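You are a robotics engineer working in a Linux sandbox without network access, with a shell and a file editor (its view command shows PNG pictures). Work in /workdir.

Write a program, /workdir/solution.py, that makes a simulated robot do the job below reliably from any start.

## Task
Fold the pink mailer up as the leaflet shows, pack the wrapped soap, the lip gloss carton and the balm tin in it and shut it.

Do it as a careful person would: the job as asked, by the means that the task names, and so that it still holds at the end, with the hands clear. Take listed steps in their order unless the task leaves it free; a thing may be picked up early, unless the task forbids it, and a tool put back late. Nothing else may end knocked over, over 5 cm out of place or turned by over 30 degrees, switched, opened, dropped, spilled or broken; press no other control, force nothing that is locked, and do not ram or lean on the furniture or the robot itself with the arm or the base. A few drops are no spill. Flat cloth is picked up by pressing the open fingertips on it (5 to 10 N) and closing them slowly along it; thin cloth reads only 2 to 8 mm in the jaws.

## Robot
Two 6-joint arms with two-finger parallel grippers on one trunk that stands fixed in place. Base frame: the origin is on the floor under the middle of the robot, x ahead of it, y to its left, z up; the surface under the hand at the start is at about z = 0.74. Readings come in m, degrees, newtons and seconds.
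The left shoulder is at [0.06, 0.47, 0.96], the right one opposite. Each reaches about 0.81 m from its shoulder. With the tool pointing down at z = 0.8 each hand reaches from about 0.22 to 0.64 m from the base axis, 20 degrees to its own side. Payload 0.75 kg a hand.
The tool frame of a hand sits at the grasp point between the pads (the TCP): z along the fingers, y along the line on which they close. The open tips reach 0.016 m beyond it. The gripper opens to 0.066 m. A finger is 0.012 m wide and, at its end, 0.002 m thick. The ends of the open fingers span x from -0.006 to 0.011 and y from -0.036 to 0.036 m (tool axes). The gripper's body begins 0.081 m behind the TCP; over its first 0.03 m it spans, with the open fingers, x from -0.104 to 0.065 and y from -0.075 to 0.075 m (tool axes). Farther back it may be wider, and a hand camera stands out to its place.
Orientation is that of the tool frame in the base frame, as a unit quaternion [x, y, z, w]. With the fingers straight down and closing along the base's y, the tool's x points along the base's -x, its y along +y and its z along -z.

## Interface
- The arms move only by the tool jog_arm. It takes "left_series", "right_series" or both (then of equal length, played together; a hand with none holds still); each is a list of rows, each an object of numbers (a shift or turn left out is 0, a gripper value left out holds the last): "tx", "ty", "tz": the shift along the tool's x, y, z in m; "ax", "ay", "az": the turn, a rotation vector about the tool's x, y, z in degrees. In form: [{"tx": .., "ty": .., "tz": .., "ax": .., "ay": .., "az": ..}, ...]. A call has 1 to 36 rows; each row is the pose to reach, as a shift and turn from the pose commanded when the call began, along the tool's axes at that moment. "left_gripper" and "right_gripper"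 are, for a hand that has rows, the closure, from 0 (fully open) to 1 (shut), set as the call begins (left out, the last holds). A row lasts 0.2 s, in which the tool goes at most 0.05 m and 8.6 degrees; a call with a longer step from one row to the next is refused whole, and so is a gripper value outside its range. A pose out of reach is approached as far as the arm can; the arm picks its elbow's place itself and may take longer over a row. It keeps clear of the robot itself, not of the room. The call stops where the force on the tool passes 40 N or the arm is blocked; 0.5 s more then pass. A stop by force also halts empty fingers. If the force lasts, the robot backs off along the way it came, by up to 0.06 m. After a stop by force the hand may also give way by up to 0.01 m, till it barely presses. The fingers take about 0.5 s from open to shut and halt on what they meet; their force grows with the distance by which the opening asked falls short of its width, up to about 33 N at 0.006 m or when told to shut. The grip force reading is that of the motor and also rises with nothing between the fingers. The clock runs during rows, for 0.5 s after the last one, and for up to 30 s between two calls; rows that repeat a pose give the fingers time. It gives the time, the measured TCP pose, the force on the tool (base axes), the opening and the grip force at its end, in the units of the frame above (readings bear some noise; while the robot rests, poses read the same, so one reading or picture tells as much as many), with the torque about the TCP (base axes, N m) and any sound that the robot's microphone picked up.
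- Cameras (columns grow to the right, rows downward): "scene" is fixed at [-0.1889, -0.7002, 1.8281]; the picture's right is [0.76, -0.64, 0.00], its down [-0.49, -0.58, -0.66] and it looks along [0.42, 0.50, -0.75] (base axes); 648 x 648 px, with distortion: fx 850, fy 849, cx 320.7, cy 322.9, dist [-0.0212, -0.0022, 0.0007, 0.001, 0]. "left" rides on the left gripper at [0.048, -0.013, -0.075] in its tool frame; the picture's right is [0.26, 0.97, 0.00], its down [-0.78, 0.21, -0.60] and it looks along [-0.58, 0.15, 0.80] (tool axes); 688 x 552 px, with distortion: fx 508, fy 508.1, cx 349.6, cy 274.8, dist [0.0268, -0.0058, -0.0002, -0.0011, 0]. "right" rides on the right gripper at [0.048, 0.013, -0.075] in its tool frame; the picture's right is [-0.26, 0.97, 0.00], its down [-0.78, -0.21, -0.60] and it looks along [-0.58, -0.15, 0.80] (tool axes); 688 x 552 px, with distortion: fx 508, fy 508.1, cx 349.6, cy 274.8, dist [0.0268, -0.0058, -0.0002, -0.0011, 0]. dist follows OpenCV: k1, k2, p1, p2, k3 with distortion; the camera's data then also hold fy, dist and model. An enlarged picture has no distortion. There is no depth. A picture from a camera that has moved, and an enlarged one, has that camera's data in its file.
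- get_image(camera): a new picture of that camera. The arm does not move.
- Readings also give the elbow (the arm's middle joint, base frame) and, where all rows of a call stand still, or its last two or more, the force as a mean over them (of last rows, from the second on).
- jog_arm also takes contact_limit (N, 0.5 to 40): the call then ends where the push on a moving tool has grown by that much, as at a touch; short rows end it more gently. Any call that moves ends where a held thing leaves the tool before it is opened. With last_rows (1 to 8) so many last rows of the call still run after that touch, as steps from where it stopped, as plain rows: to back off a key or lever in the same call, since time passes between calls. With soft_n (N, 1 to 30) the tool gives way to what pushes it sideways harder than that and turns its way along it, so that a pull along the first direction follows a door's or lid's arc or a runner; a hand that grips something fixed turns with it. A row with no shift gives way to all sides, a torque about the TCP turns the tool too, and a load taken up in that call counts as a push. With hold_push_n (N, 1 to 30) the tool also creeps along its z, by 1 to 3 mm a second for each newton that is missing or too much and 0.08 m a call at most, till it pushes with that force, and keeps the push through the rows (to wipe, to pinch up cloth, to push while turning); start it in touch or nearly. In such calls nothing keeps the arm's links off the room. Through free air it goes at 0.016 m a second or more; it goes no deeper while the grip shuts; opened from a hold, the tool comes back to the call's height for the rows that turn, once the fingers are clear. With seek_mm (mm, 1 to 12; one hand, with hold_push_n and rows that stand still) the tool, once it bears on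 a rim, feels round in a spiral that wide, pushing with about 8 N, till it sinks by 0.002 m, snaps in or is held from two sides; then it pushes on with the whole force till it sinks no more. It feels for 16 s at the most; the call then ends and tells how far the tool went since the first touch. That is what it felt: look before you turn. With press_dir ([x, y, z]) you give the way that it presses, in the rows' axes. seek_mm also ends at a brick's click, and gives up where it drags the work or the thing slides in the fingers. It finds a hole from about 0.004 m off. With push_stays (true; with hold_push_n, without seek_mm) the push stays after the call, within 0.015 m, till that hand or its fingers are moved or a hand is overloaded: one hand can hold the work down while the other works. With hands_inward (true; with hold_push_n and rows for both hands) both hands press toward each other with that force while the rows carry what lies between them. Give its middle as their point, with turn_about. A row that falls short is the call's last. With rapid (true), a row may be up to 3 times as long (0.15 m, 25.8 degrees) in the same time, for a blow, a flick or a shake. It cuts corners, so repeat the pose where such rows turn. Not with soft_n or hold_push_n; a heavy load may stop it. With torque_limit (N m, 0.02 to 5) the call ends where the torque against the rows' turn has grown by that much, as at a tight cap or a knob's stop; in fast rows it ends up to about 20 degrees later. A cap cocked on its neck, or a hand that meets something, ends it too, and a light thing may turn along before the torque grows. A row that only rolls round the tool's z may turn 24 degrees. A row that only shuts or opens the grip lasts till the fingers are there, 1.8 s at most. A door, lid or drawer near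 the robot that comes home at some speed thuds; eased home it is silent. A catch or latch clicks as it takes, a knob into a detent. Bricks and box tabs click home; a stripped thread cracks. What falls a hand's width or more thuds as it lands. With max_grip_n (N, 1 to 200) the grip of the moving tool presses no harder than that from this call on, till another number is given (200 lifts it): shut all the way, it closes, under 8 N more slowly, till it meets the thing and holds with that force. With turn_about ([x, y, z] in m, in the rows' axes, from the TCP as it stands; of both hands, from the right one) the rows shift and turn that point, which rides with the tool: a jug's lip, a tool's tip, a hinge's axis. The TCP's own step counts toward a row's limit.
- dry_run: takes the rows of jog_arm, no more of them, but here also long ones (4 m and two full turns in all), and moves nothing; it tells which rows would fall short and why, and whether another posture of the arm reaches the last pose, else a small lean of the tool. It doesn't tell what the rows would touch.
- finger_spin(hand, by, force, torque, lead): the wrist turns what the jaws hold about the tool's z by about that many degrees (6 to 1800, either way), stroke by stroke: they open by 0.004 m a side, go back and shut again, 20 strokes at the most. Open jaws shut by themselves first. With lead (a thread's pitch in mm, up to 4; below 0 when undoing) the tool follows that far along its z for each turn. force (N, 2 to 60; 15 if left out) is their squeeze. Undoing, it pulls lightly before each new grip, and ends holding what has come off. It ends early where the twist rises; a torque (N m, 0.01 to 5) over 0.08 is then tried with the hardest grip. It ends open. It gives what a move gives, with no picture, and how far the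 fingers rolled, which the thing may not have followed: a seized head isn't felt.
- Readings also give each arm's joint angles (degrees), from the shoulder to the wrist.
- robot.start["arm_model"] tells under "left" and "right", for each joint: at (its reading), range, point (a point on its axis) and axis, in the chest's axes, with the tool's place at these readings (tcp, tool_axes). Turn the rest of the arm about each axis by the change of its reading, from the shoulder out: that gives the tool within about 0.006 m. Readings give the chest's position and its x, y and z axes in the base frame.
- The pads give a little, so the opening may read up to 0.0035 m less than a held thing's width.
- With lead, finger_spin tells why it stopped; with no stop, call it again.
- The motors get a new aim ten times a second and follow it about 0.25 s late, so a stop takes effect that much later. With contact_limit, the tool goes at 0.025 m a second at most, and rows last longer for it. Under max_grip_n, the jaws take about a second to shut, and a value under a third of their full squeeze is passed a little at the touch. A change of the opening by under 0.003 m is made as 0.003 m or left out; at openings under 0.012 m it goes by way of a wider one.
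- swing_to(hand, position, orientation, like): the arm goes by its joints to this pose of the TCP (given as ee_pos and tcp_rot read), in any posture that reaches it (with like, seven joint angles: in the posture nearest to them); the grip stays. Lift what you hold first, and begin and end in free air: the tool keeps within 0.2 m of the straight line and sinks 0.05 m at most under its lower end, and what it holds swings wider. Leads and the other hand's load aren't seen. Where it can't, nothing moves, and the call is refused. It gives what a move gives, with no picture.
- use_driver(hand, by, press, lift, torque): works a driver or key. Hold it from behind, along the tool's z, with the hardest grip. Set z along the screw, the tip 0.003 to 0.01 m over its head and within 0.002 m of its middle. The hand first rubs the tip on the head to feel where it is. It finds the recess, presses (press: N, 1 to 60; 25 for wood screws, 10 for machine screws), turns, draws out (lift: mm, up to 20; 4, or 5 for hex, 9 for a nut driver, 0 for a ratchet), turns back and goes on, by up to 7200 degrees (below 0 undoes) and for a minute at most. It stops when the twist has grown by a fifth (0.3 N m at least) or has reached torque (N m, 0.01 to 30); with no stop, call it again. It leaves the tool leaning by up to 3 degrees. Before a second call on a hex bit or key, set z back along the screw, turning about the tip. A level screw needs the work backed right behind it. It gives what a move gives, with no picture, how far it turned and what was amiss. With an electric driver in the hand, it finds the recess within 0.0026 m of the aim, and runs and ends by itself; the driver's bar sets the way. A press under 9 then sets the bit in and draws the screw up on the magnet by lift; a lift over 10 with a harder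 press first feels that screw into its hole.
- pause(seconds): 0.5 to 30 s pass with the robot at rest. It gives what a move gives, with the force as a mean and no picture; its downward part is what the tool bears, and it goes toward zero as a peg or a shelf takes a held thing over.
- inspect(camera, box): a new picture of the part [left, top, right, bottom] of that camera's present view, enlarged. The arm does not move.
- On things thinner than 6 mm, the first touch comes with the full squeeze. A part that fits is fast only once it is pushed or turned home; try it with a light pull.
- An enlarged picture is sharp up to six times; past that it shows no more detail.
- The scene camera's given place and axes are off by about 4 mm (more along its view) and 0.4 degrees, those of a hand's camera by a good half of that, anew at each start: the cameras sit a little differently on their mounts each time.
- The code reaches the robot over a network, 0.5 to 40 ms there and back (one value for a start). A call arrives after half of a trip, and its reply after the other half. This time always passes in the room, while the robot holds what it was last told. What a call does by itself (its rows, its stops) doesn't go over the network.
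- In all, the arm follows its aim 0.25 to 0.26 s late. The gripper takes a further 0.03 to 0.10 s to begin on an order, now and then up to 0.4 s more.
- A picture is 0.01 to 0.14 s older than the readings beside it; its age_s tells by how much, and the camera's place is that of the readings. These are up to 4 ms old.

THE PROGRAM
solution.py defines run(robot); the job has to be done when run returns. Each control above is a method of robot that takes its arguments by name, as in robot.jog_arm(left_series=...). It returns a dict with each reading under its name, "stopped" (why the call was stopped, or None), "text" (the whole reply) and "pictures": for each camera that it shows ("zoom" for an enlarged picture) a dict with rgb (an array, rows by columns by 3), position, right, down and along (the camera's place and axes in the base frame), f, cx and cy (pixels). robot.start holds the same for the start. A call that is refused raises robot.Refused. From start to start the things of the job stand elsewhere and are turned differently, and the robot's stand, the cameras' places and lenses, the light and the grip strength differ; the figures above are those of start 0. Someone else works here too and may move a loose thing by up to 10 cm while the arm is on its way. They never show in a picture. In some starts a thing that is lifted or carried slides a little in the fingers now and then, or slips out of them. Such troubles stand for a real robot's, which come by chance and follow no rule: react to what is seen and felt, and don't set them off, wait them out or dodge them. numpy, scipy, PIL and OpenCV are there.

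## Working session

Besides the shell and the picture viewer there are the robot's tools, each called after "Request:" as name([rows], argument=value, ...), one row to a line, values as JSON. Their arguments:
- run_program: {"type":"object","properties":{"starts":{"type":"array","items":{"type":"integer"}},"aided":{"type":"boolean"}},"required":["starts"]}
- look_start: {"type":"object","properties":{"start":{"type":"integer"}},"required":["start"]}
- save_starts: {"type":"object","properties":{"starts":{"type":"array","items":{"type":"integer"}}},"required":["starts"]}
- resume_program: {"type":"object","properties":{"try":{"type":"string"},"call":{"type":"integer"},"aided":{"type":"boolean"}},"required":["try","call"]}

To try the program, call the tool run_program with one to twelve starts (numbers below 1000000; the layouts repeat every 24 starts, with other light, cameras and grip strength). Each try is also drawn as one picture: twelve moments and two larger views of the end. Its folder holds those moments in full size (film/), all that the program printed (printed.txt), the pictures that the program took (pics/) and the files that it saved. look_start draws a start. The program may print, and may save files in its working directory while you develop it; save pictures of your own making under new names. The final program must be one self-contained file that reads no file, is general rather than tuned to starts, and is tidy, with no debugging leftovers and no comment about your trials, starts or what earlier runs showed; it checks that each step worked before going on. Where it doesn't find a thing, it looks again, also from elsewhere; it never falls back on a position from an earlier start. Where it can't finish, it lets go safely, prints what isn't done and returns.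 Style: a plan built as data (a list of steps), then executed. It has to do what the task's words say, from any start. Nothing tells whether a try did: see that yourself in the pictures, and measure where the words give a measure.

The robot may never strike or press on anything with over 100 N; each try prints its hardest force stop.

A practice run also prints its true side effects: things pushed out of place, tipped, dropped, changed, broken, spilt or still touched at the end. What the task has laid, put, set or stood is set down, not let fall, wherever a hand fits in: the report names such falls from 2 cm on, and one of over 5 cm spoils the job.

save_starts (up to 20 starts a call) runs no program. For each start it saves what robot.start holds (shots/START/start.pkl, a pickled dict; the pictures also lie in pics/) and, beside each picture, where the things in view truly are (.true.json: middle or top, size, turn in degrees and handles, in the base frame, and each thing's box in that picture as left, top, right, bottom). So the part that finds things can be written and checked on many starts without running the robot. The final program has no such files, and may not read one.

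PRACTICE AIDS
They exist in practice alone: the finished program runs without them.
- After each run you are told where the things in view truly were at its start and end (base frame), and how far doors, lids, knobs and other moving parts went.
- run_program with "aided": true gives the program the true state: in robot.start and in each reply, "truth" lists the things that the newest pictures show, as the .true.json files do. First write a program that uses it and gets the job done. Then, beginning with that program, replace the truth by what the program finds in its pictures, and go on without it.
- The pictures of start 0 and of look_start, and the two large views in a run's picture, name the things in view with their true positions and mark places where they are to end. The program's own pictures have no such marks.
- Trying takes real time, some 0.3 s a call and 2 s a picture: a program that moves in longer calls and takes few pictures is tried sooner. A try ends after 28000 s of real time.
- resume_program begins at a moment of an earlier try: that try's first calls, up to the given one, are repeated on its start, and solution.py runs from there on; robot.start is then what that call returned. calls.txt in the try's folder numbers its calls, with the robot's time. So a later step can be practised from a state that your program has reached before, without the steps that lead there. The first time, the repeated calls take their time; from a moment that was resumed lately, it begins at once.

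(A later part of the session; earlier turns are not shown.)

```bash
cd /workdir; cat src/20_arm.py src/45_mailer.py; cat /tmp/e1.py /tmp/e3.py /tmp/full.py /tmp/which; cat dev/mk.sh
```

```text
# ---------------------------------------------------------------- one arm

UPPER_ARM, FOREARM, WRIST_TO_TCP, ELBOW_BEND = 0.3059, 0.3, 0.1997, 11.23
JOINT_LOW = np.array([-172, -100, 16, -165, -100, -162.0])
JOINT_HIGH = np.array([172, 67.5, 172, 165, 122, 162.0])
JOINT_FRICTION = np.array([0.15, 0.57, 0.4, 0.13, 0.25, 0.1])    # degrees of lag
JOINT_DRAG = np.array([0.0, 0.09, 0.0, 0.0, 0.0, 0.0])           # more lag, per N m of weight
JOINT_SAG = np.array([0.0, 0.215, 0.12, 0.4, 0.4, 0.0])          # degrees per N m of weight
JOINT_GIVE = np.array([0.4, 0.19, 0.15, 0.6, 0.6, 2.0])          # degrees per N m of push
FULL_OPENING = 0.066
TIP_X, TIP_Z = 0.0032, 0.0159
FINGER_BALLS = np.array([(3, 1.5, 11, 5), (2, 5, -2, 9), (1, 9, -18, 14), (0, 15, -38, 21), (0, 15, -60, 25)]) * MM
HAND_BALLS = np.array([*[(0, y, -81, 23) for y in (-58, -29, 0, 29, 58)], (43, 10, -86, 29), (43, -10, -86, 29),
                       (0, 0, -120, 41), (0, 0, -160, 41), (-48, 0, -122, 24), (-84, 0, -108, 30)]) * MM
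FOREARM_BALLS = 7


def tip(finger=0, opening=FULL_OPENING):
    """The end of a finger (-1 or 1 along the tool's y; 0 is between them), in tool axes."""
    return np.array([TIP_X, finger * opening / 2, TIP_Z])


def parked(name):
    return pose(facing(0, 0), (0.32, 0.47 if name == "left" else -0.42, 1.0))


class Arm:
    """Kinematics of an arm, with what has been learnt of its offsets and friction."""

    push = np.zeros(3)                     # the force that the fingertips are to press with

    def __init__(self, name):
        self.name = name
        self.sense = -1 if name == "left" else 1
        self.shoulder = np.array([0.06, -0.47 * self.sense, 0.96])
        self.offset = np.zeros(6)          # true joint angles less their readings
        self.camera = np.eye(4)            # the camera's true pose in the tool frame
        self.bias = np.zeros((2, 6))       # lag that the model misses, going down and up
        self.lead = np.zeros(6)            # the way that each joint was last driven
        self.joints = self.aim = self.command = None
        self.home = parked(name)           # where the hand waits
        self.opening, self.shut = FULL_OPENING, False

    def chain(self, q):
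        """The joints' axes, points on them and the tool's pose."""
        R1 = turn(EZ, self.sense * q[0])
        elbow = self.shoulder + R1 @ turn(EY, q[1] + ELBOW_BEND)[:, 2] * UPPER_ARM
        R2 = R1 @ turn(EY, q[1] + q[2])
        wrist = elbow + R2[:, 2] * FOREARM
        R3 = R2 @ turn(EZ, self.sense * q[3])
        R = R3 @ turn(EY, q[4]) @ turn(EZ, self.sense * q[5])
        axes = np.array([self.sense * EZ, R1[:, 1], R1[:, 1],
                         self.sense * R2[:, 2], R3[:, 1], self.sense * R[:, 2]])
        points = np.array([self.shoulder, self.shoulder, elbow, wrist, wrist, wrist])
        return axes, points, pose(R, wrist + R[:, 2] * WRIST_TO_TCP)

    def tool(self, q=None):
        return self.chain(self.joints if q is None else q)[2]

    def jacobian(self, q):
        """Shift of the TCP for a degree of each joint."""
        axes, points, T = self.chain(q)
        return np.cross(axes, T[:3, 3] - points).T * np.radians(1)

    def solve(self, T):
        """Joint angles for a tool pose, or None where it is out of reach."""
        w = T[:3, 3] - WRIST_TO_TCP * T[:3, 2] - self.shoulder
        d = np.linalg.norm(w)
        if not 0.05 < d < UPPER_ARM + FOREARM:
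            return None
        heading = np.degrees(np.arctan2(w[1], w[0]))
        bend = np.degrees(np.arccos((d * d - UPPER_ARM ** 2 - FOREARM ** 2) / (2 * UPPER_ARM * FOREARM)))
        lean = np.degrees(np.arctan2(np.hypot(w[0], w[1]), w[2])
                          - np.arccos((d * d + UPPER_ARM ** 2 - FOREARM ** 2) / (2 * UPPER_ARM * d)))
        R = (turn(EZ, heading) @ turn(EY, lean + bend)).T @ T[:3, :3]
        roll, pitch, spin = np.degrees([np.arctan2(R[1, 2], R[0, 2]), np.arccos(np.clip(R[2, 2], -1, 1)),
                                        np.arctan2(R[2, 1], -R[2, 0])])
        return np.array([self.sense * heading, lean - ELBOW_BEND, bend + ELBOW_BEND,
                         self.sense * roll, pitch, self.sense * spin])

    def margin(self, T):
        """Degrees that a pose leaves to the joints' limits and to a straight wrist."""
        q = self.solve(T)
        if q is None:
            return -90.0
        q = q - self.offset
        return min((q - JOINT_LOW).min(), (JOINT_HIGH - q).min(), q[4] - 8)

    def body(self, q, opening=FULL_OPENING):
        """Balls that stand for the hand and the forearm: rows of a centre and a radius."""
        _, points, T = self.chain(q)
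        balls = np.vstack([FINGER_BALLS + (0, opening / 2, 0, 0), FINGER_BALLS * (1, -1, 1, 1) - (0, opening / 2, 0, 0), HAND_BALLS])
        balls[:, :3] = apply(T, balls[:, :3])
        return np.vstack([balls, np.linspace([*points[3], 0.036], [*points[2], 0.05], FOREARM_BALLS)])

    def whole_body(self, q, opening=FULL_OPENING):
        return np.vstack([self.body(q, opening), np.linspace([*self.chain(q)[1][2], 0.05], [*self.shoulder, 0.07], 6)])

    def weight_torque(self, q):
        axes, points, T = self.chain(q)
        masses = ((0.79, 0.3 * points[1] + 0.7 * points[2], 1), (0.73, (points[2] + points[3]) / 2, 2),
                  (0.115, points[3] + 0.04 * T[:3, 2], 4), (0.6, apply(T, (-0.015, 0, -0.1)), 5))
        torque = np.zeros(6)
        for mass, centre, last in masses:
            lever = centre - points[:last + 1]
            torque[:last + 1] += 9.81 * mass * (lever[:, 0] * axes[:last + 1, 1] - lever[:, 1] * axes[:last + 1, 0])
        return torque

    def order(self, q, lead):
        """The pose to command for the joints to come to rest at q when driven the ways of lead."""
        up = (lead + 1) / 2
        weight = self.weight_torque(q)
        lag = JOINT_SAG * weight - (JOINT_FRICTION + JOINT_DRAG * abs(weight)) * lead
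        lag += self.bias[0] * (1 - up) + self.bias[1] * up - JOINT_GIVE * np.degrees(self.jacobian(q).T @ self.push)
        return self.tool(q - self.offset - lag)

    def read(self, reply):
        """Take the joints from a reply, refined by the finer reading of the TCP."""
        q = np.array(reply[self.name + "_joint angles"], float)[[0, 1, 3, 4, 5, 6]]
        J = self.jacobian(q)
        miss = np.array(reply[self.name + "_ee_pos"]) - self.tool(q)[:3, 3]
        q += J.T @ np.linalg.solve(J @ J.T + np.eye(3) * (0.12 * MM / 0.05) ** 2, miss)
        self.joints = q + self.offset
        self.opening = reply[self.name + "_opening"]

    def rest(self):
        """The robot holds the arm where it is read."""
        self.command = self.tool(self.joints - self.offset)
        self.aim, self.lead, self.push = self.joints.copy(), np.zeros(6), np.zeros(3)

    def learn(self, moved):
        """Take up the lag seen after a move through free air."""
        for j in np.flatnonzero((abs(self.lead) > 0.99) & moved):
            self.bias[int(self.lead[j] > 0), j] += np.clip(0.85 * (self.joints[j] - self.aim[j]), -0.5, 0.5)
        self.bias = np.clip(self.bias, -0.8, 0.8)


def out_of_sight(arm, eye):
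    """A pose beside the work in which an arm hides as little of it as it can from a camera."""
    spaces = (((0.27, 0, TABLE), (0.47, 0.32, 0.95), 300), ((0.22, -0.05, TABLE), (0.62, 0.48, TABLE), 150),
              ((0.25, -0.4, TABLE), (0.6, -0.1, TABLE), 60))
    rays = np.vstack([np.random.default_rng(0).uniform(low, high, (count, 3)) for low, high, count in spaces]) - eye
    rays /= np.linalg.norm(rays, axis=1, keepdims=True)

    def cost(T):
        balls = arm.whole_body(arm.solve(T))
        hidden = np.linalg.norm(np.cross(balls[:, :3] - eye, rays[:, None]), axis=2) < balls[:, 3] + 0.012
        return hidden.any(1).mean() + 0.1 * apart(T, parked(arm.name))[0]
    poses = [pose(facing(heading, 0), arm.shoulder + turn(EZ, heading) @ (radius, 0, rise))
             for heading in arm.sense * np.arange(-30, 76, 15) for radius, rise in ((0.2, 0), (0.2, 0.07), (0.26, 0.04))]
    poses = [T for T in poses if abs(T[1, 3]) > max(0.22, 1.3 * T[0, 3] - 0.015)
             and room_gap(arm, arm.body(arm.solve(T)), LEAST_ROOM) > 0.02]
    return min([parked(arm.name), *poses], key=cost)


# ---------------------------------------------------------------- both arms

class Rig:
    """Moves both arms along paths of true tool poses."""

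    def __init__(self, robot):
        self.robot, self.clicks = robot, 0
        self.adrift = set(HANDS)           # hands whose commanded pose is not known exactly
        self.arms = {name: Arm(name) for name in HANDS}
        self.note(robot.start)
        for arm in self.arms.values():
            arm.rest()
            arm.camera = inv(arm.command) @ camera_pose(robot.start["pictures"][arm.name])
            arm.home = out_of_sight(arm, np.array(robot.start["pictures"]["scene"]["position"]))

    def note(self, reply):
        self.reply = reply
        self.clicks += sum(line.count("click") for line in reply.get("text", "").splitlines() if line.startswith("heard"))
        for arm in self.arms.values():
            arm.read(reply)

    def anchor(self, name, command=None):
        """Make a hand's commanded pose known; where that is refused, it is left for later."""
        command = self.arms[name].command if command is None else command
        try:
            self.note(self.robot.swing_to(hand=name, position=command[:3, 3].tolist(),
                                          orientation=Rotation.from_matrix(command[:3, :3]).as_quat().tolist()))
        except self.robot.Refused:
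            self.adrift.add(name)
        else:
            self.arms[name].command = command
            self.adrift.discard(name)

    def picture(self, camera):
        return self.robot.get_image(camera=camera)["pictures"][camera]

    def send(self, orders, jaws, **options):
        """Play commanded poses; tell whether they ran to their end."""
        while any(orders.values()):
            call, played = dict(options), 36
            for name, poses in orders.items():
                steps = [inv(self.arms[name].command) @ T for T in poses[:played]]
                call[name + "_series"] = [
                    dict(zip(("tx", "ty", "tz", "ax", "ay", "az"), [*S[:3, 3].tolist(), *np.degrees(rotvec(S)).tolist()]))
                    for S in steps]
                if name in jaws:
                    self.arms[name].shut = jaws[name] < MM
                    call[name + "_gripper"] = float(np.clip(1 - jaws[name] / FULL_OPENING, 0, 1))
            self.note(self.robot.jog_arm(**call))
            stop = self.reply["stopped"] or ""
            if "held thing left" in stop:
                row = re.search(r"row (\d+)", stop)
                played = min(int(row.group(1)) if row else 1, len(steps))
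                orders = self.rejoin({name: poses[played - 1:] for name, poses in orders.items()})
            elif "commanded pose is now the measured" in stop:
                idle = {name: [arm.command] for name, arm in self.arms.items() if name not in orders and arm.push.any()}
                rows = self.rejoin(idle, moved=[name for name in HANDS if name not in idle])
                if idle:
                    self.send({name: rows[name] for name in idle}, {})
                return False
            elif "out of reach" in self.reply["text"]:
                short = max(map(float, re.findall(r"short by ([\d.]+) m", self.reply["text"])), default=1)
                self.recover(orders)
                return short < 0.007 and all(len(poses) <= played for poses in orders.values())
            else:
                for name, poses in orders.items():
                    self.arms[name].command = poses[:played][-1]
                orders = {name: poses[played:] for name, poses in orders.items()}
        return True

    def rejoin(self, rest, moved=()):
        """After a stop, the orders that lead both hands back to the rest of their way."""
        kept = {arm: (arm.aim, arm.lead, arm.push) for name, arm in self.arms.items() if name not in moved}
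        count = max([1, *map(len, rest.values())])
        rest = {name: rest.get(name, [arm.command] * count) for name, arm in self.arms.items()}
        self.recover(HANDS)
        for arm, state in kept.items():
            arm.aim, arm.lead, arm.push = state
        orders = {name: [arm.command] for name, arm in self.arms.items()}
        self.extend(orders, {name: poses[0] for name, poses in rest.items()})
        return {name: orders[name][1:] + rest[name][1:] for name in HANDS}

    def recover(self, names):
        """After a stop, take up from where the hands are."""
        for arm in (self.arms[name] for name in names):
            arm.rest()
        for arm in (self.arms[name] for name in names):
            self.anchor(arm.name, arm.order(arm.aim, arm.lead))

    def play(self, tracks, jaws=None, pushes=None, wait=0, free=False, **options):
        """Follow rows of true joint angles, leading each joint by its friction."""
        jaws, pushes = jaws or {}, pushes or {}
        arms = [self.arms[name] for name in set(tracks) | set(jaws)]
        count = max([len(rows) for rows in tracks.values()] + [1])
        before = {arm.name: arm.joints.copy() for arm in arms}
        orders = {arm.name: [arm.command] for arm in arms}
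        for k in range(count):
            goals, leads = {}, {}
            for arm in arms:
                rows = tracks.get(arm.name, [arm.aim])
                goals[arm] = rows[min(k, len(rows) - 1)]
                leads[arm] = np.clip(arm.lead + (goals[arm] - arm.aim) / 0.04, -1, 1)
            if any(abs(leads[arm] - arm.lead)[1:3].max() > 1 for arm in arms):
                self.extend(orders, {arm.name: arm.order(arm.aim, leads[arm]) for arm in arms})
            for arm in arms:
                arm.bias *= np.exp(-abs(goals[arm] - arm.aim) / 25)
                arm.aim, arm.lead = goals[arm], leads[arm]
                arm.push = pushes[arm.name][k] if arm.name in pushes else arm.push
            self.extend(orders, {arm.name: arm.order(arm.aim, arm.lead) for arm in arms})
        done = self.send({name: poses[1:] + poses[-1:] * wait for name, poses in orders.items()}, jaws, **options)
        if done and free:
            for arm in arms:
                arm.learn(abs(arm.joints - before[arm.name]) > 0.15)
        return done

    @staticmethod
    def extend(orders, poses):
        """Add one pose for each hand, in as many rows as the longest step needs."""
        gaps = [apart(orders[name][-1], T) for name, T in poses.items()]
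        count = int(max(max(d / 0.047, a / 8.0) for d, a in gaps)) + 1
        for name, T in poses.items():
            last = orders[name][-1]
            orders[name] += [blend(last, T, (k + 1) / count) for k in range(count)]

    def reach(self, name, T):
        q = self.arms[name].solve(T)
        if q is None:
            raise Trouble(f"a pose is out of the {name} hand's reach")
        return q

    def line(self, ways, speed=0.05, forces=None, **options):
        """Go straight through the poses given for each hand, pushing with the forces given for them."""
        ways = {name: [way] if isinstance(way, np.ndarray) else list(way) for name, way in ways.items()}
        at = {name: self.arms[name].tool(self.arms[name].aim) for name in ways}
        tracks, pushes = {name: [] for name in ways}, {name: [self.arms[name].push] for name in forces or {}}
        for k in range(max(map(len, ways.values()))):
            to = {name: way[min(k, len(way) - 1)] for name, way in ways.items()}
            longest = max(max(d, a * 0.0015) for d, a in (apart(at[name], to[name]) for name in ways))
            count = int(longest / (0.2 * speed) + 0.8) or 1
            for name in ways:
                tracks[name] += [self.reach(name, blend(at[name], to[name], (i + 1) / count)) for i in range(count)]
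            for name, rows in pushes.items():
                rows += list(np.linspace(rows[-1], forces[name][k], count + 1)[1:])
            at = to
        return self.play(tracks, pushes={name: rows[1:] for name, rows in pushes.items()}, **options)

    def glide(self, ways, **options):
        """Go through the poses given for each hand by turning the joints evenly."""
        ways = {name: [way] if isinstance(way, np.ndarray) else list(way) for name, way in ways.items()}
        for name in sorted(self.adrift & set(ways)):
            self.anchor(name)
        at = {name: self.arms[name].aim for name in ways}
        tracks = {name: [] for name in ways}
        legs = max(map(len, ways.values()))
        for k in range(legs):
            to = {name: self.reach(name, way[min(k, len(way) - 1)]) for name, way in ways.items()}
            count = int(max((abs(to[name] - at[name]) / (3.5, 3.5, 4.5, 6, 6, 7)).max() for name in ways)) + 1
            shares = list((np.arange(count) + 1) / count)
            if k == legs - 1:
                shares[-1:] = [1 - 0.4 / count, 1 - 0.1 / count, 1]
            for name in ways:
                tracks[name] += [at[name] + (to[name] - at[name]) * s for s in shares]
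            at = to
        return self.play(tracks, **{"free": True, **options})

    def settle(self, *names, within=0.6 * MM):
        """Correct hands that stand in free air until they are where they were sent."""
        for _ in range(4):
            orders = {}
            for arm in (self.arms[name] for name in names):
                miss, J = arm.aim - arm.joints, arm.jacobian(arm.aim)
                if np.linalg.norm(J @ miss) > within:
                    wrong = np.linalg.norm(J, axis=0) * abs(miss) > within / 3
                    arm.lead[wrong] = np.sign(miss[wrong])
                    orders[arm.name] = wrong
            if not orders:
                return
            self.play({name: [self.arms[name].aim] for name in orders})
            for name, wrong in orders.items():
                self.arms[name].learn(wrong)

    def press(self, forces):
        """Have hands that touch something press down on it from where they are."""
        orders = {}
        for name, force in forces.items():
            arm = self.arms[name]
            first, start = arm.push, arm.tool(arm.aim)
            start[2, 3] = arm.tool()[2, 3]
            arm.aim, orders[name] = self.reach(name, start), []
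            for share in (0.25, 0.5, 0.75, 1, 1):
                arm.push = first * (1 - share) - EZ * force * share
                orders[name].append(arm.order(arm.aim, arm.lead))
        return self.send(orders, {})

    def jaws(self, openings, wait=3, **options):
        return self.play({}, jaws=openings, wait=wait, **options)


# ---------------------------------------------------------------- the mailer's panels

def both_halves(half):
    return half + [(-u, v) for u, v in half[::-1] if u]


def panel_table():
    """For each panel: its parent, a point of its crease, the way out from it, and its outline (mm, laid flat)."""
    table = {
        "floor": (None, (0, 0), (0, 0), both_halves([(94, -59.5), (94, 59.5)])),
        "front wall": ("floor", (0, -59.5), (0, -1),
                       both_halves([(0, -111), (6, -113), (9.5, -117), (11, -122), (90.6, -122), (90.6, -59.5)])),
        "back wall": ("floor", (0, 59.5), (0, 1), both_halves([(90.6, 59.5), (90.6, 122.5), (82, 122.5)])),
        "lid": ("back wall", (0, 122.5), (0, 1), both_halves([(82, 122.5), (82, 230), (82, 237), (77.4, 237)])),
        "tuck flap": ("lid", (0, 237), (0, 1), both_halves(
            [(77.4, 237), (77.4, 273), (75.4, 281.6), (70.4, 288.8), (63.6, 293), (57, 294)]))}
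    ear = [(90.6, 62.4), (141.4, 62.4), (145, 66.4), (145, 104.6), (120, 118.3), (90.6, 120.3)]
    for side, sense in (("left", -1), ("right", 1)):
        for name, parent, crease, outline in (
                ("front ear", "front wall", 90.6, [(u, -v) for u, v in ear[::-1]]),
                ("back ear", "back wall", 90.6, ear),
                ("outer wall", "floor", 94, [(94, -60.5), (157, -60.5), (157, -56.4), (157, 56.4), (157, 60.5), (94, 60.5)]),
                ("wall top", side + " outer wall", 157, [(157, -56.4), (164, -56.1), (164, 56.1), (157, 56.4)]),
                ("inner wall", side + " wall top", 164, [
                    (164, -56.1), (224.4, -53.2), (224.4, -42), (227.5, -40), (227.5, -22), (224.4, -20), (224.4, 20),
                    (227.5, 22), (227.5, 40), (224.4, 42), (224.4, 53.2), (164, 56.1)]),
                ("lid wing", "lid", 82, [(82, 125), (91, 126.6), (100, 131), (108.4, 137), (116.4, 144.6), (124.4, 154.4),
                                         (130.4, 162.6), (136, 173), (136, 211.6), (82, 230)])):
            table[f"{side} {name}"] = (parent, (sense * crease, 0), (sense, 0), [(sense * u, v) for u, v in outline[::sense]])
    return {name: (parent, np.array([*point, 1.5]) * MM, np.array([*out, 0.0]), np.array(outline) * MM)
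            for name, (parent, point, out, outline) in table.items()}


PANELS = panel_table()


def panel_poses(angles):
    """For each panel, the pose that takes it from the flat blank to its folded place."""
    poses = {}
    for name, (parent, point, out, _) in PANELS.items():
        if parent is None:
            poses[name] = np.eye(4)
        else:
            R = turn(np.cross(out, EZ), angles.get(name, 0.0))
            poses[name] = poses[parent] @ pose(R, point - R @ point)
    return poses
_n=Job.note
def pnote(job,tag):
    job.rig.picture('scene'); _n(job,tag)
Job.note=pnote
def run(robot):
    s=open('/tmp/which').read().split()
    spy,job=load(s[0],robot)
    global ATTEMPTS; ATTEMPTS=2
    run_stages(spy,job,int(s[1]),int(s[2]))
_n=Job.note
def pnote(job,tag):
    job.rig.picture('scene'); _n(job,tag)
Job.note=pnote
def run(robot):
    s=open('/tmp/which').read().split()
    spy,job=load(s[0],robot)
    global ATTEMPTS; ATTEMPTS=2
    job.watched=PLAN[int(s[1])][1].watched
    job.look()
    run_stages(spy,job,int(s[1]),int(s[2]))
def run(robot):
    global QUIET; QUIET=True
    spy,job=begin(robot)
    run_stages(spy,job)
086_start23/ck_13.pkl 12 13
#!/bin/bash
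# usage: dev/mk.sh < experiment  -> solution.py
cd /workdir; cat src/[1-8]*.py dev/harness.py - > solution.py; python3 -m py_compile solution.py
```

```bash
cd /workdir; echo "086_start23/ck_12.pkl 12 13" > /tmp/which; dev/mk.sh < /tmp/e1.py; ls runs | tail -20; grep -n "CK" runs/086_start23/log.txt | tail -3
```

```text
086_start19
086_start2
086_start20
086_start21
086_start22
086_start23
086_start6
086_start7
086_start8
086_start9
087_start101
087_start102
087_start103
087_start104
088_start23
089_start23
090_start23
091_start23
092_start23
093_start23
115:#417 PACKED ['carton', 'soap', 'tin'] soap[-50.  -2.  12.]1/0 carton[-8.  3. 12.]0/0 tin[42.  6. 11.]-66/0
118:CK 12 419
124:CK 13 452
```

Request:
resume_program(try="086_start23", call=419, aided=true)

```text
start 23: the program ran to its end; ended at 1131 s after 60 calls; force stops 0; side effects: none; picture: runs/094_start23/film.png
truly, at the start (base frame, m): pink mailer middle [0.301, 0.061, 0.741], turned -92.0 degrees; wrapped soap middle [0.335, -0.257, 0.755], turned 99.0 degrees; pink mailer inside top [0.305, 0.061, 0.743], turned -92.0 degrees; lip gloss carton middle [0.419, -0.244, 0.755], turned 99.0 degrees; balm tin middle [0.498, -0.231, 0.754], turned 99.0 degrees; pink mailer front wall middle [0.211, 0.063, 0.741], turned to 0.0 degrees (shut 90.0, open 0.0); project board middle [0.419, -0.244, 0.743], turned 99.0 degrees; pink mailer back wall middle [0.392, 0.058, 0.741], turned to -0.0 degrees (shut 90.0, open 0.0); pink mailer left outer wall middle [0.305, 0.186, 0.741], turned to -0.0 degrees (shut 90.0, open 0.0); pink mailer right inner wall middle [0.296, -0.133, 0.741], turned to 0.0 degrees (shut 90.0, open 0.0); pink mailer left front ear middle [0.216, 0.179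, 0.741], turned to -0.0 degrees (shut 90.0, open 0.0); pink mailer right outer wall middle [0.298, -0.064, 0.741], turned to -0.0 degrees (shut 90.0, open 0.0); pink mailer right front ear middle [0.209, -0.053, 0.741], turned to -0.0 degrees (shut 90.0, open 0.0); pink mailer left back ear middle [0.394, 0.174, 0.741], turned to 0.0 degrees (shut 90.0, open 0.0); pink mailer left wall top middle [0.306, 0.22, 0.741], turned to 0.0 degrees (shut 90.0, open 0.0); pink mailer right wall top middle [0.297, -0.099, 0.741], turned to 0.0 degrees (shut 90.0, open 0.0)
truly, at the end (base frame, m): pink mailer middle [0.352, 0.095, 0.741], turned -28.0 degrees; project board middle [0.419, -0.243, 0.743], turned 99.0 degrees; pink mailer left wall top middle [0.272, 0.137, 0.805], turned to 80.3 degrees (shut 90.0, open 0.0); tray middle [0.506, -0.75, 0.757], turned -90.0 degrees; pink mailer back wall middle [0.379, 0.146, 0.773], turned to 91.2 degrees (shut 90.0, open 0.0); pink mailer left lid wing middle [0.28, 0.134, 0.779], turned to 91.1 degrees (shut 90.0, open 0.0); pink mailer left outer wall middle [0.269, 0.139, 0.773], turned to 89.6 degrees (shut 90.0, open 0.0); pink mailer left inner wall middle [0.276, 0.135, 0.775], turned to 99.0 degrees (shut 90.0, open 0.0); pink mailer lid middle [0.352, 0.095, 0.802], turned to 91.1 degrees (shut 90.0, open 0.0); pink mailer left front ear middle [0.257, 0.108, 0.772], turned to 89.5 degrees (shut 90.0, open 0.0)
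truly, parts that move: pink mailer front wall turns from 90 (shut) to 0 (open) degrees: 0 at the start, 0 to 89.7 on the way, 89.2 at the end; pink mailer back wall turns from 90 (shut) to 0 (open) degrees: -0 at the start, -0 to 91.2 on the way, 91.2 at the end; pink mailer left outer wall turns from 90 (shut) to 0 (open) degrees: -0 at the start, -0 to 89.6 on the way, 89.6 at the end; pink mailer right inner wall turns from 90 (shut) to 0 (open) degrees: 0 at the start, 0 to 99.1 on the way, 99.1 at the end; pink mailer left front ear turns from 90 (shut) to 0 (open) degrees: -0 at the start, -0 to 89.5 on the way, 89.5 at the end; pink mailer right outer wall turns from 90 (shut) to 0 (open) degrees: -0 at the start, -0 to 89.6 on the way, 89.6 at the end; pink mailer right front ear turns from 90 (shut) to 0 (open) degrees: -0 at the start, -0 to -0 on the way, -0 at the end; pink mailer left back ear turns from 90 (shut) to 0 (open) degrees: 0 at the start, 0 to 0 on the way, 0 at the end
#431 LOOK 0.92 1s at(351,100,-27) err(0,-0,0.7) rock 0/0 bw=94/90 l=-5/1 liw=90/99 lwto=90/80 tuf=61/58
#432 crease_tuck done l:m[-0  1 -2] op30 r:m[ 0 -1  0] op66 box(-0,0,1,z0,t0) bw=90 lfe=90 liw=99 llwi=91 low=90 lwto=80 rlwi=98 tuf=58
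#437 (2, 78) l:m[-1  0  3] op49 r:m[ 0 -1  0] op66 box(-1,-0,1,z0,t0) fw=90 l=9 riw=99 row=90 rwto=80 tuf=66
#439 (6, 92, 34, 34) l:m[-1  0  5] op46 r:m[ 0 -1  0] op66 box(-1,-0,1,z0,t0) l=14 tuf=78
#441 (12, 105, 37, 40) l:m[-1 -3  4] op47 r:m[ 0 -1  0] op66 box(-1,-0,1,z0,t0) l=22 tuf=92
#443 (18, 118, 40, 52) l:m[-1 -6  6] op47 r:m[ 0 -1  0] op66 box(-0,0,1,z0,t0) l=29 tuf=107
#445 (24, 122, 42, 68) l:m[-0 -3  6] op58 r:m[ 0 -1  0] op66 box(-0,0,1,z0,t0) tuf=112
#448 (36, 120, 42, 68) l:m[-1 -2  3] op58 r:m[ 0 -1  1] op66 box(-0,0,1,z0,t0) l=42 tuf=116
#450 (48, 120, 42, 68) l:m[-1 -3  3] op58 r:m[ 0 -1  1] op66 box(-0,0,1,z0,t0) l=54
#452 (58, 120, 42, 68) l:m[-1 -3  2] op58 r:m[ 0 -1  1] op66 box(-0,0,1,z0,t0) l=63
#454 (65, 118, 39, 66) l:m[-1 -2  2] op58 r:m[ 0 -1  1] op66 box(-0,0,1,z0,t0) l=69
#455 in l:m[-1 -2  2] op58 r:m[ 0 -1  1] op66 box(-0,0,1,z0,t0) 
#458 down l:m[-0 -1  2] op65 r:m[ 0 -1  1] op66 box(2,-4,-0,z0,t0) l=91 tuf=88
#465 LOOK 0.71 HAND 8s at(351,94,-28) err(-1,0,0.3) rock 0/0 l=91/91 liw=90/99 lwto=90/80
#466 tuck_lid_in done l:m[-2  1 -3] op66 r:m[ 0 -1  1] op66 box(-1,1,0,z0,t0) 
#477 LOOK 0.71 HAND 8s at(351,94,-28) err(-1,1,0.3) rock 0/0 l=91/91 liw=90/99 lwto=90/80
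#478 press_lid done l:m[-2  3 -2] op66 r:m[ 0 -1  2] op66 box(-1,1,0,z0,t0) 
#479 end ([0.352, 0.095, 0.741], -28.0, 0) bw=91 l=91 lfe=90 liw=99 llwi=91 low=90 lwto=80
```

```bash
cd /workdir; dev/mk.sh < /tmp/full.py
```

```text
(no output)
```

Request:
run_program(starts=[120,121,122,123,124,125,126,127,128,129,130,131], aided=true)

```text
start 120: the program ran to its end; ended at 1226 s after 484 calls; force stops 0; side effects: none; picture: runs/095_start120/film.png
truly, at the start (base frame, m): pink mailer middle [0.354, 0.098, 0.741], turned -117.0 degrees; wrapped soap middle [0.373, -0.42, 0.755], turned -180.0 degrees; pink mailer inside top [0.357, 0.096, 0.743], turned -117.0 degrees; lip gloss carton middle [0.372, -0.335, 0.755], turned -180.0 degrees; balm tin middle [0.372, -0.255, 0.754], turned -180.0 degrees; project board middle [0.372, -0.335, 0.743], turned -180.0 degrees; pink mailer right back ear middle [0.381, -0.046, 0.741], turned to 0.0 degrees (shut 90.0, open 0.0); pink mailer back wall middle [0.435, 0.057, 0.741], turned to -0.0 degrees (shut 90.0, open 0.0); pink mailer right front ear middle [0.222, 0.034, 0.741], turned to -0.0 degrees (shut 90.0, open 0.0); pink mailer front wall middle [0.273, 0.138, 0.741], turned to 0.0 degrees (shut 90.0, open 0.0); pink mailer right lid wing middle [0.468, -0.077, 0.741], turned to 0.0 degrees (shut 90.0, open 0.0); pink mailer lid middle [0.514, 0.017, 0.741], turned to -0.0 degrees (shut 90.0, open 0.0); pink mailer left back ear middle [0.486, 0.161, 0.741], turned to 0.0 degrees (shut 90.0, open 0.0); pink mailer left outer wall middle [0.41, 0.209, 0.741], turned to -0.0 degrees (shut 90.0, open 0.0); pink mailer left front ear middle [0.326, 0.241, 0.741], turned to -0.0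 degrees (shut 90.0, open 0.0); pink mailer left lid wing middle [0.562, 0.111, 0.741], turned to 0.0 degrees (shut 90.0, open 0.0)
truly, at the end (base frame, m): pink mailer middle [0.355, 0.101, 0.741], turned -26.0 degrees; project board middle [0.372, -0.335, 0.743], turned -180.0 degrees; pink mailer left wall top middle [0.274, 0.141, 0.805], turned to 80.4 degrees (shut 90.0, open 0.0); pink mailer back wall middle [0.381, 0.154, 0.773], turned to 91.2 degrees (shut 90.0, open 0.0); pink mailer left lid wing middle [0.282, 0.138, 0.779], turned to 89.7 degrees (shut 90.0, open 0.0); pink mailer left outer wall middle [0.271, 0.143, 0.773], turned to 89.6 degrees (shut 90.0, open 0.0); pink mailer left inner wall middle [0.278, 0.14, 0.775], turned to 98.8 degrees (shut 90.0, open 0.0); pink mailer lid middle [0.355, 0.101, 0.802], turned to 91.1 degrees (shut 90.0, open 0.0); pink mailer front wall middle [0.329, 0.048, 0.773], turned to 89.2 degrees (shut 90.0, open 0.0); pink mailer tuck flap middle [0.33, 0.051, 0.772], turned to 88.5 degrees (shut 90.0, open 0.0)
truly, parts that move: pink mailer right back ear turns from 90 (shut) to 0 (open) degrees: 0 at the start, -20.1 to 141.8 on the way, 89.5 at the end; pink mailer back wall turns from 90 (shut) to 0 (open) degrees: -0 at the start, -0 to 144.9 on the way, 91.2 at the end; pink mailer right front ear turns from 90 (shut) to 0 (open) degrees: -0 at the start, -5.8 to 144 on the way, 89.5 at the end; pink mailer front wall turns from 90 (shut) to 0 (open) degrees: 0 at the start, 0 to 138.7 on the way, 89.2 at the end; pink mailer right lid wing turns from 90 (shut) to 0 (open) degrees: 0 at the start, 0 to 164.4 on the way, 97.9 at the end; pink mailer lid turns from 90 (shut) to 0 (open) degrees: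 -0 at the start, -3.5 to 91.1 on the way, 91.1 at the end; pink mailer left back ear turns from 90 (shut) to 0 (open) degrees: 0 at the start, -2.3 to 145.4 on the way, 89.5 at the end; pink mailer left outer wall turns from 90 (shut) to 0 (open) degrees: -0 at the start, -0 to 90.5 on the way, 89.6 at the end
Trouble: press lid did not come out right.
soap [-38.   6.  12.] -93 0
carton [-1.  5. 12.] -92 0
tin [47.  7. 11.] -78 0
#484 end ([0.355, 0.101, 0.741], -26.0, 0) bw=91 fw=89 l=91 lfe=90 liw=99 llwi=90 low=90 lwto=80 tuf=88

start 121: the program ran to its end; ended at 1402 s after 570 calls; force stops 0; side effects: none; picture: runs/095_start121/film.png
truly, at the start (base frame, m): pink mailer middle [0.353, 0.077, 0.741], turned -77.0 degrees; wrapped soap middle [0.44, -0.227, 0.755], turned -4.0 degrees; pink mailer inside top [0.357, 0.078, 0.743], turned -77.0 degrees; lip gloss carton middle [0.434, -0.311, 0.755], turned -4.0 degrees; balm tin middle [0.429, -0.391, 0.754], turned -4.0 degrees; pink mailer right outer wall middle [0.381, -0.044, 0.741], turned to -0.0 degrees (shut 90.0, open 0.0); pink mailer front wall middle [0.265, 0.057, 0.741], turned to 0.0 degrees (shut 90.0, open 0.0); pink mailer right front ear middle [0.292, -0.056, 0.741], turned to -0.0 degrees (shut 90.0, open 0.0); pink mailer back wall middle [0.442, 0.098, 0.741], turned to -0.0 degrees (shut 90.0, open 0.0); pink mailer right wall top middle [0.389, -0.078, 0.741], turned to 0.0 degrees (shut 90.0, open 0.0); pink mailer right back ear middle [0.466, -0.016, 0.741], turned to 0.0 degrees (shut 90.0, open 0.0); project board middle [0.434, -0.311, 0.743], turned -4.0 degrees; pink mailer right inner wall middle [0.396, -0.112, 0.741], turned to 0.0 degrees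 (shut 90.0, open 0.0); pink mailer left outer wall middle [0.326, 0.199, 0.741], turned to -0.0 degrees (shut 90.0, open 0.0); pink mailer left front ear middle [0.241, 0.171, 0.741], turned to -0.0 degrees (shut 90.0, open 0.0); pink mailer left back ear middle [0.415, 0.21, 0.741], turned to 0.0 degrees (shut 90.0, open 0.0)
truly, at the end (base frame, m): pink mailer middle [0.43, 0.191, 0.741], turned -36.0 degrees; pink mailer left wall top middle [0.357, 0.244, 0.805], turned to 79.8 degrees (shut 90.0, open 0.0); pink mailer left outer wall middle [0.354, 0.246, 0.773], turned to 89.6 degrees (shut 90.0, open 0.0); pink mailer left inner wall middle [0.36, 0.242, 0.775], turned to 99.5 degrees (shut 90.0, open 0.0); pink mailer left lid wing middle [0.366, 0.238, 0.779], turned to 97.5 degrees (shut 90.0, open 0.0); pillow mist middle [0.336, -0.77, 0.786], turned -90.0 degrees; pink mailer left front ear middle [0.338, 0.218, 0.772], turned to 89.5 degrees (shut 90.0, open 0.0); pink mailer back wall middle [0.464, 0.238, 0.773], turned to 91.2 degrees (shut 90.0, open 0.0); pink mailer lid middle [0.43, 0.191, 0.802], turned to 91.1 degrees (shut 90.0, open 0.0); project board middle [0.434, -0.311, 0.743], turned -4.0 degrees; earplugs middle [0.326, -0.85, 0.752], turned -78.0 degrees; pink mailer tuck flap middle [0.396, 0.145, 0.772], turned to 88.5 degrees (shut 90.0, open 0.0); pink mailer front wall middle [0.395, 0.143, 0.773], turned to 89.2 degrees (shut 90.0, open 0.0); pink mailer right wall top middle [0.502, 0.137, 0.805], turned to 79.4 degrees (shut 90.0, open 0.0); pink mailer right lid wing middle [0.494, 0.144, 0.779], turned to 95.7 degrees (shut 90.0, open 0.0); pink mailer right inner wall middle [0.499, 0.14, 0.775], turned to 99.8 degrees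 (shut 90.0, open 0.0)
truly, parts that move: pink mailer right outer wall turns from 90 (shut) to 0 (open) degrees: -0 at the start, -0 to 90.5 on the way, 89.7 at the end; pink mailer front wall turns from 90 (shut) to 0 (open) degrees: 0 at the start, 0 to 137.7 on the way, 89.2 at the end; pink mailer right front ear turns from 90 (shut) to 0 (open) degrees: -0 at the start, -4.2 to 147.5 on the way, 89.5 at the end; pink mailer back wall turns from 90 (shut) to 0 (open) degrees: -0 at the start, -0.1 to 144.9 on the way, 91.2 at the end; pink mailer right wall top turns from 90 (shut) to 0 (open) degrees: 0 at the start, -0.2 to 91.8 on the way, 79.4 at the end; pink mailer right back ear turns from 90 (shut) to 0 (open) degrees: 0 at the start, -20 to 142.6 on the way, 89.5 at the end; pink mailer right inner wall turns from 90 (shut) to 0 (open) degrees: 0 at the start, 0 to 103.4 on the way, 99.8 at the end; pink mailer left outer wall turns from 90 (shut) to 0 (open) degrees: -0 at the start, -1.4 to 90.4 on the way, 89.6 at the end
Trouble: lift flap did not come out right.
Trouble: tuck lid in did not come out right.
Trouble: tuck lid in did not come out right.
soap [-48.  -5.  12.] 94 0
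carton [-11.   1.  12.] 90 0
tin [48. -1. 11.] 114 0
#570 end ([0.43, 0.191, 0.741], -36.0, 0) bw=91 fw=89 l=91 lfe=90 liw=100 llwi=98 low=90 lwto=80 rlwi=96 rwto=79 tuf=88

start 122: the program ran to its end; ended at 1133 s after 485 calls; force stops 0; side effects: none; picture: runs/095_start122/film.png
truly, at the start (base frame, m): pink mailer middle [0.41, 0.28, 0.741], turned -64.0 degrees; wrapped soap middle [0.594, -0.215, 0.755], turned -133.0 degrees; pink mailer inside top [0.414, 0.282, 0.743], turned -64.0 degrees; lip gloss carton middle [0.531, -0.157, 0.755], turned -133.0 degrees; balm tin middle [0.472, -0.103, 0.754], turned -133.0 degrees; pink mailer right front ear middle [0.38, 0.137, 0.741], turned to -0.0 degrees (shut 90.0, open 0.0); pink mailer front wall middle [0.329, 0.241, 0.741], turned to 0.0 degrees (shut 90.0, open 0.0); pink mailer right outer wall middle [0.464, 0.168, 0.741], turned to -0.0 degrees (shut 90.0, open 0.0); project board middle [0.531, -0.157, 0.743], turned -133.0 degrees; pink mailer right wall top middle [0.48, 0.136, 0.741], turned to 0.0 degrees (shut 90.0, open 0.0); pink mailer right inner wall middle [0.494, 0.105, 0.741], turned to 0.0 degrees (shut 90.0, open 0.0); pink mailer right back ear middle [0.541, 0.214, 0.741], turned to 0.0 degrees (shut 90.0, open 0.0); pink mailer back wall middle [0.492, 0.32, 0.741], turned to -0.0 degrees (shut 90.0, open 0.0); pink mailer left front ear middle [0.279, 0.346, 0.741], turned to -0.0 degrees (shut 90.0, open 0.0); pink mailer left outer wall middle [0.356, 0.393, 0.741], turned to -0.0 degrees (shut 90.0, open 0.0); pink mailer left wall top middle [0.34, 0.424, 0.741], turned to 0.0 degrees (shut 90.0, open 0.0)
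truly, at the end (base frame, m): pink mailer middle [0.38, 0.09, 0.741], turned -27.0 degrees; pillow mist middle [0.386, -0.62, 0.786], turned -90.0 degrees; earplugs middle [0.376, -0.7, 0.752], turned -78.0 degrees; tray middle [0.556, -0.65, 0.757], turned -90.0 degrees; pink mailer left wall top middle [0.299, 0.131, 0.805], turned to 80.4 degrees (shut 90.0, open 0.0); pink mailer back wall middle [0.406, 0.143, 0.773], turned to 91.2 degrees (shut 90.0, open 0.0); pink mailer left outer wall middle [0.296, 0.132, 0.773], turned to 89.6 degrees (shut 90.0, open 0.0); pink mailer left lid wing middle [0.307, 0.128, 0.779], turned to 90.3 degrees (shut 90.0, open 0.0); pink mailer left inner wall middle [0.302, 0.129, 0.775], turned to 98.8 degrees (shut 90.0, open 0.0); pink mailer lid middle [0.38, 0.091, 0.802], turned to 91.1 degrees (shut 90.0, open 0.0); pink mailer left front ear middle [0.284, 0.101, 0.772], turned to 89.5 degrees (shut 90.0, open 0.0)
truly, parts that move: pink mailer right front ear turns from 90 (shut) to 0 (open) degrees: -0 at the start, -5 to 148.8 on the way, 89.5 at the end; pink mailer front wall turns from 90 (shut) to 0 (open) degrees: 0 at the start, -0.3 to 138.2 on the way, 89.2 at the end; pink mailer right outer wall turns from 90 (shut) to 0 (open) degrees: -0 at the start, -0.1 to 90.4 on the way, 89.7 at the end; pink mailer right wall top turns from 90 (shut) to 0 (open) degrees: 0 at the start, 0 to 79.5 on the way, 78.2 at the end; pink mailer right inner wall turns from 90 (shut) to 0 (open) degrees: 0 at the start, 0 to 110.4 on the way, 101 at the end; pink mailer right back ear turns from 90 (shut) to 0 (open) degrees: 0 at the start, -10.7 to 146.9 on the way, 89.5 at the end; pink mailer back wall turns from 90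 (shut) to 0 (open) degrees: -0 at the start, -0 to 141.2 on the way, 91.2 at the end; pink mailer left front ear turns from 90 (shut) to 0 (open) degrees: -0 at the start, -5 to 152 on the way, 89.5 at the end
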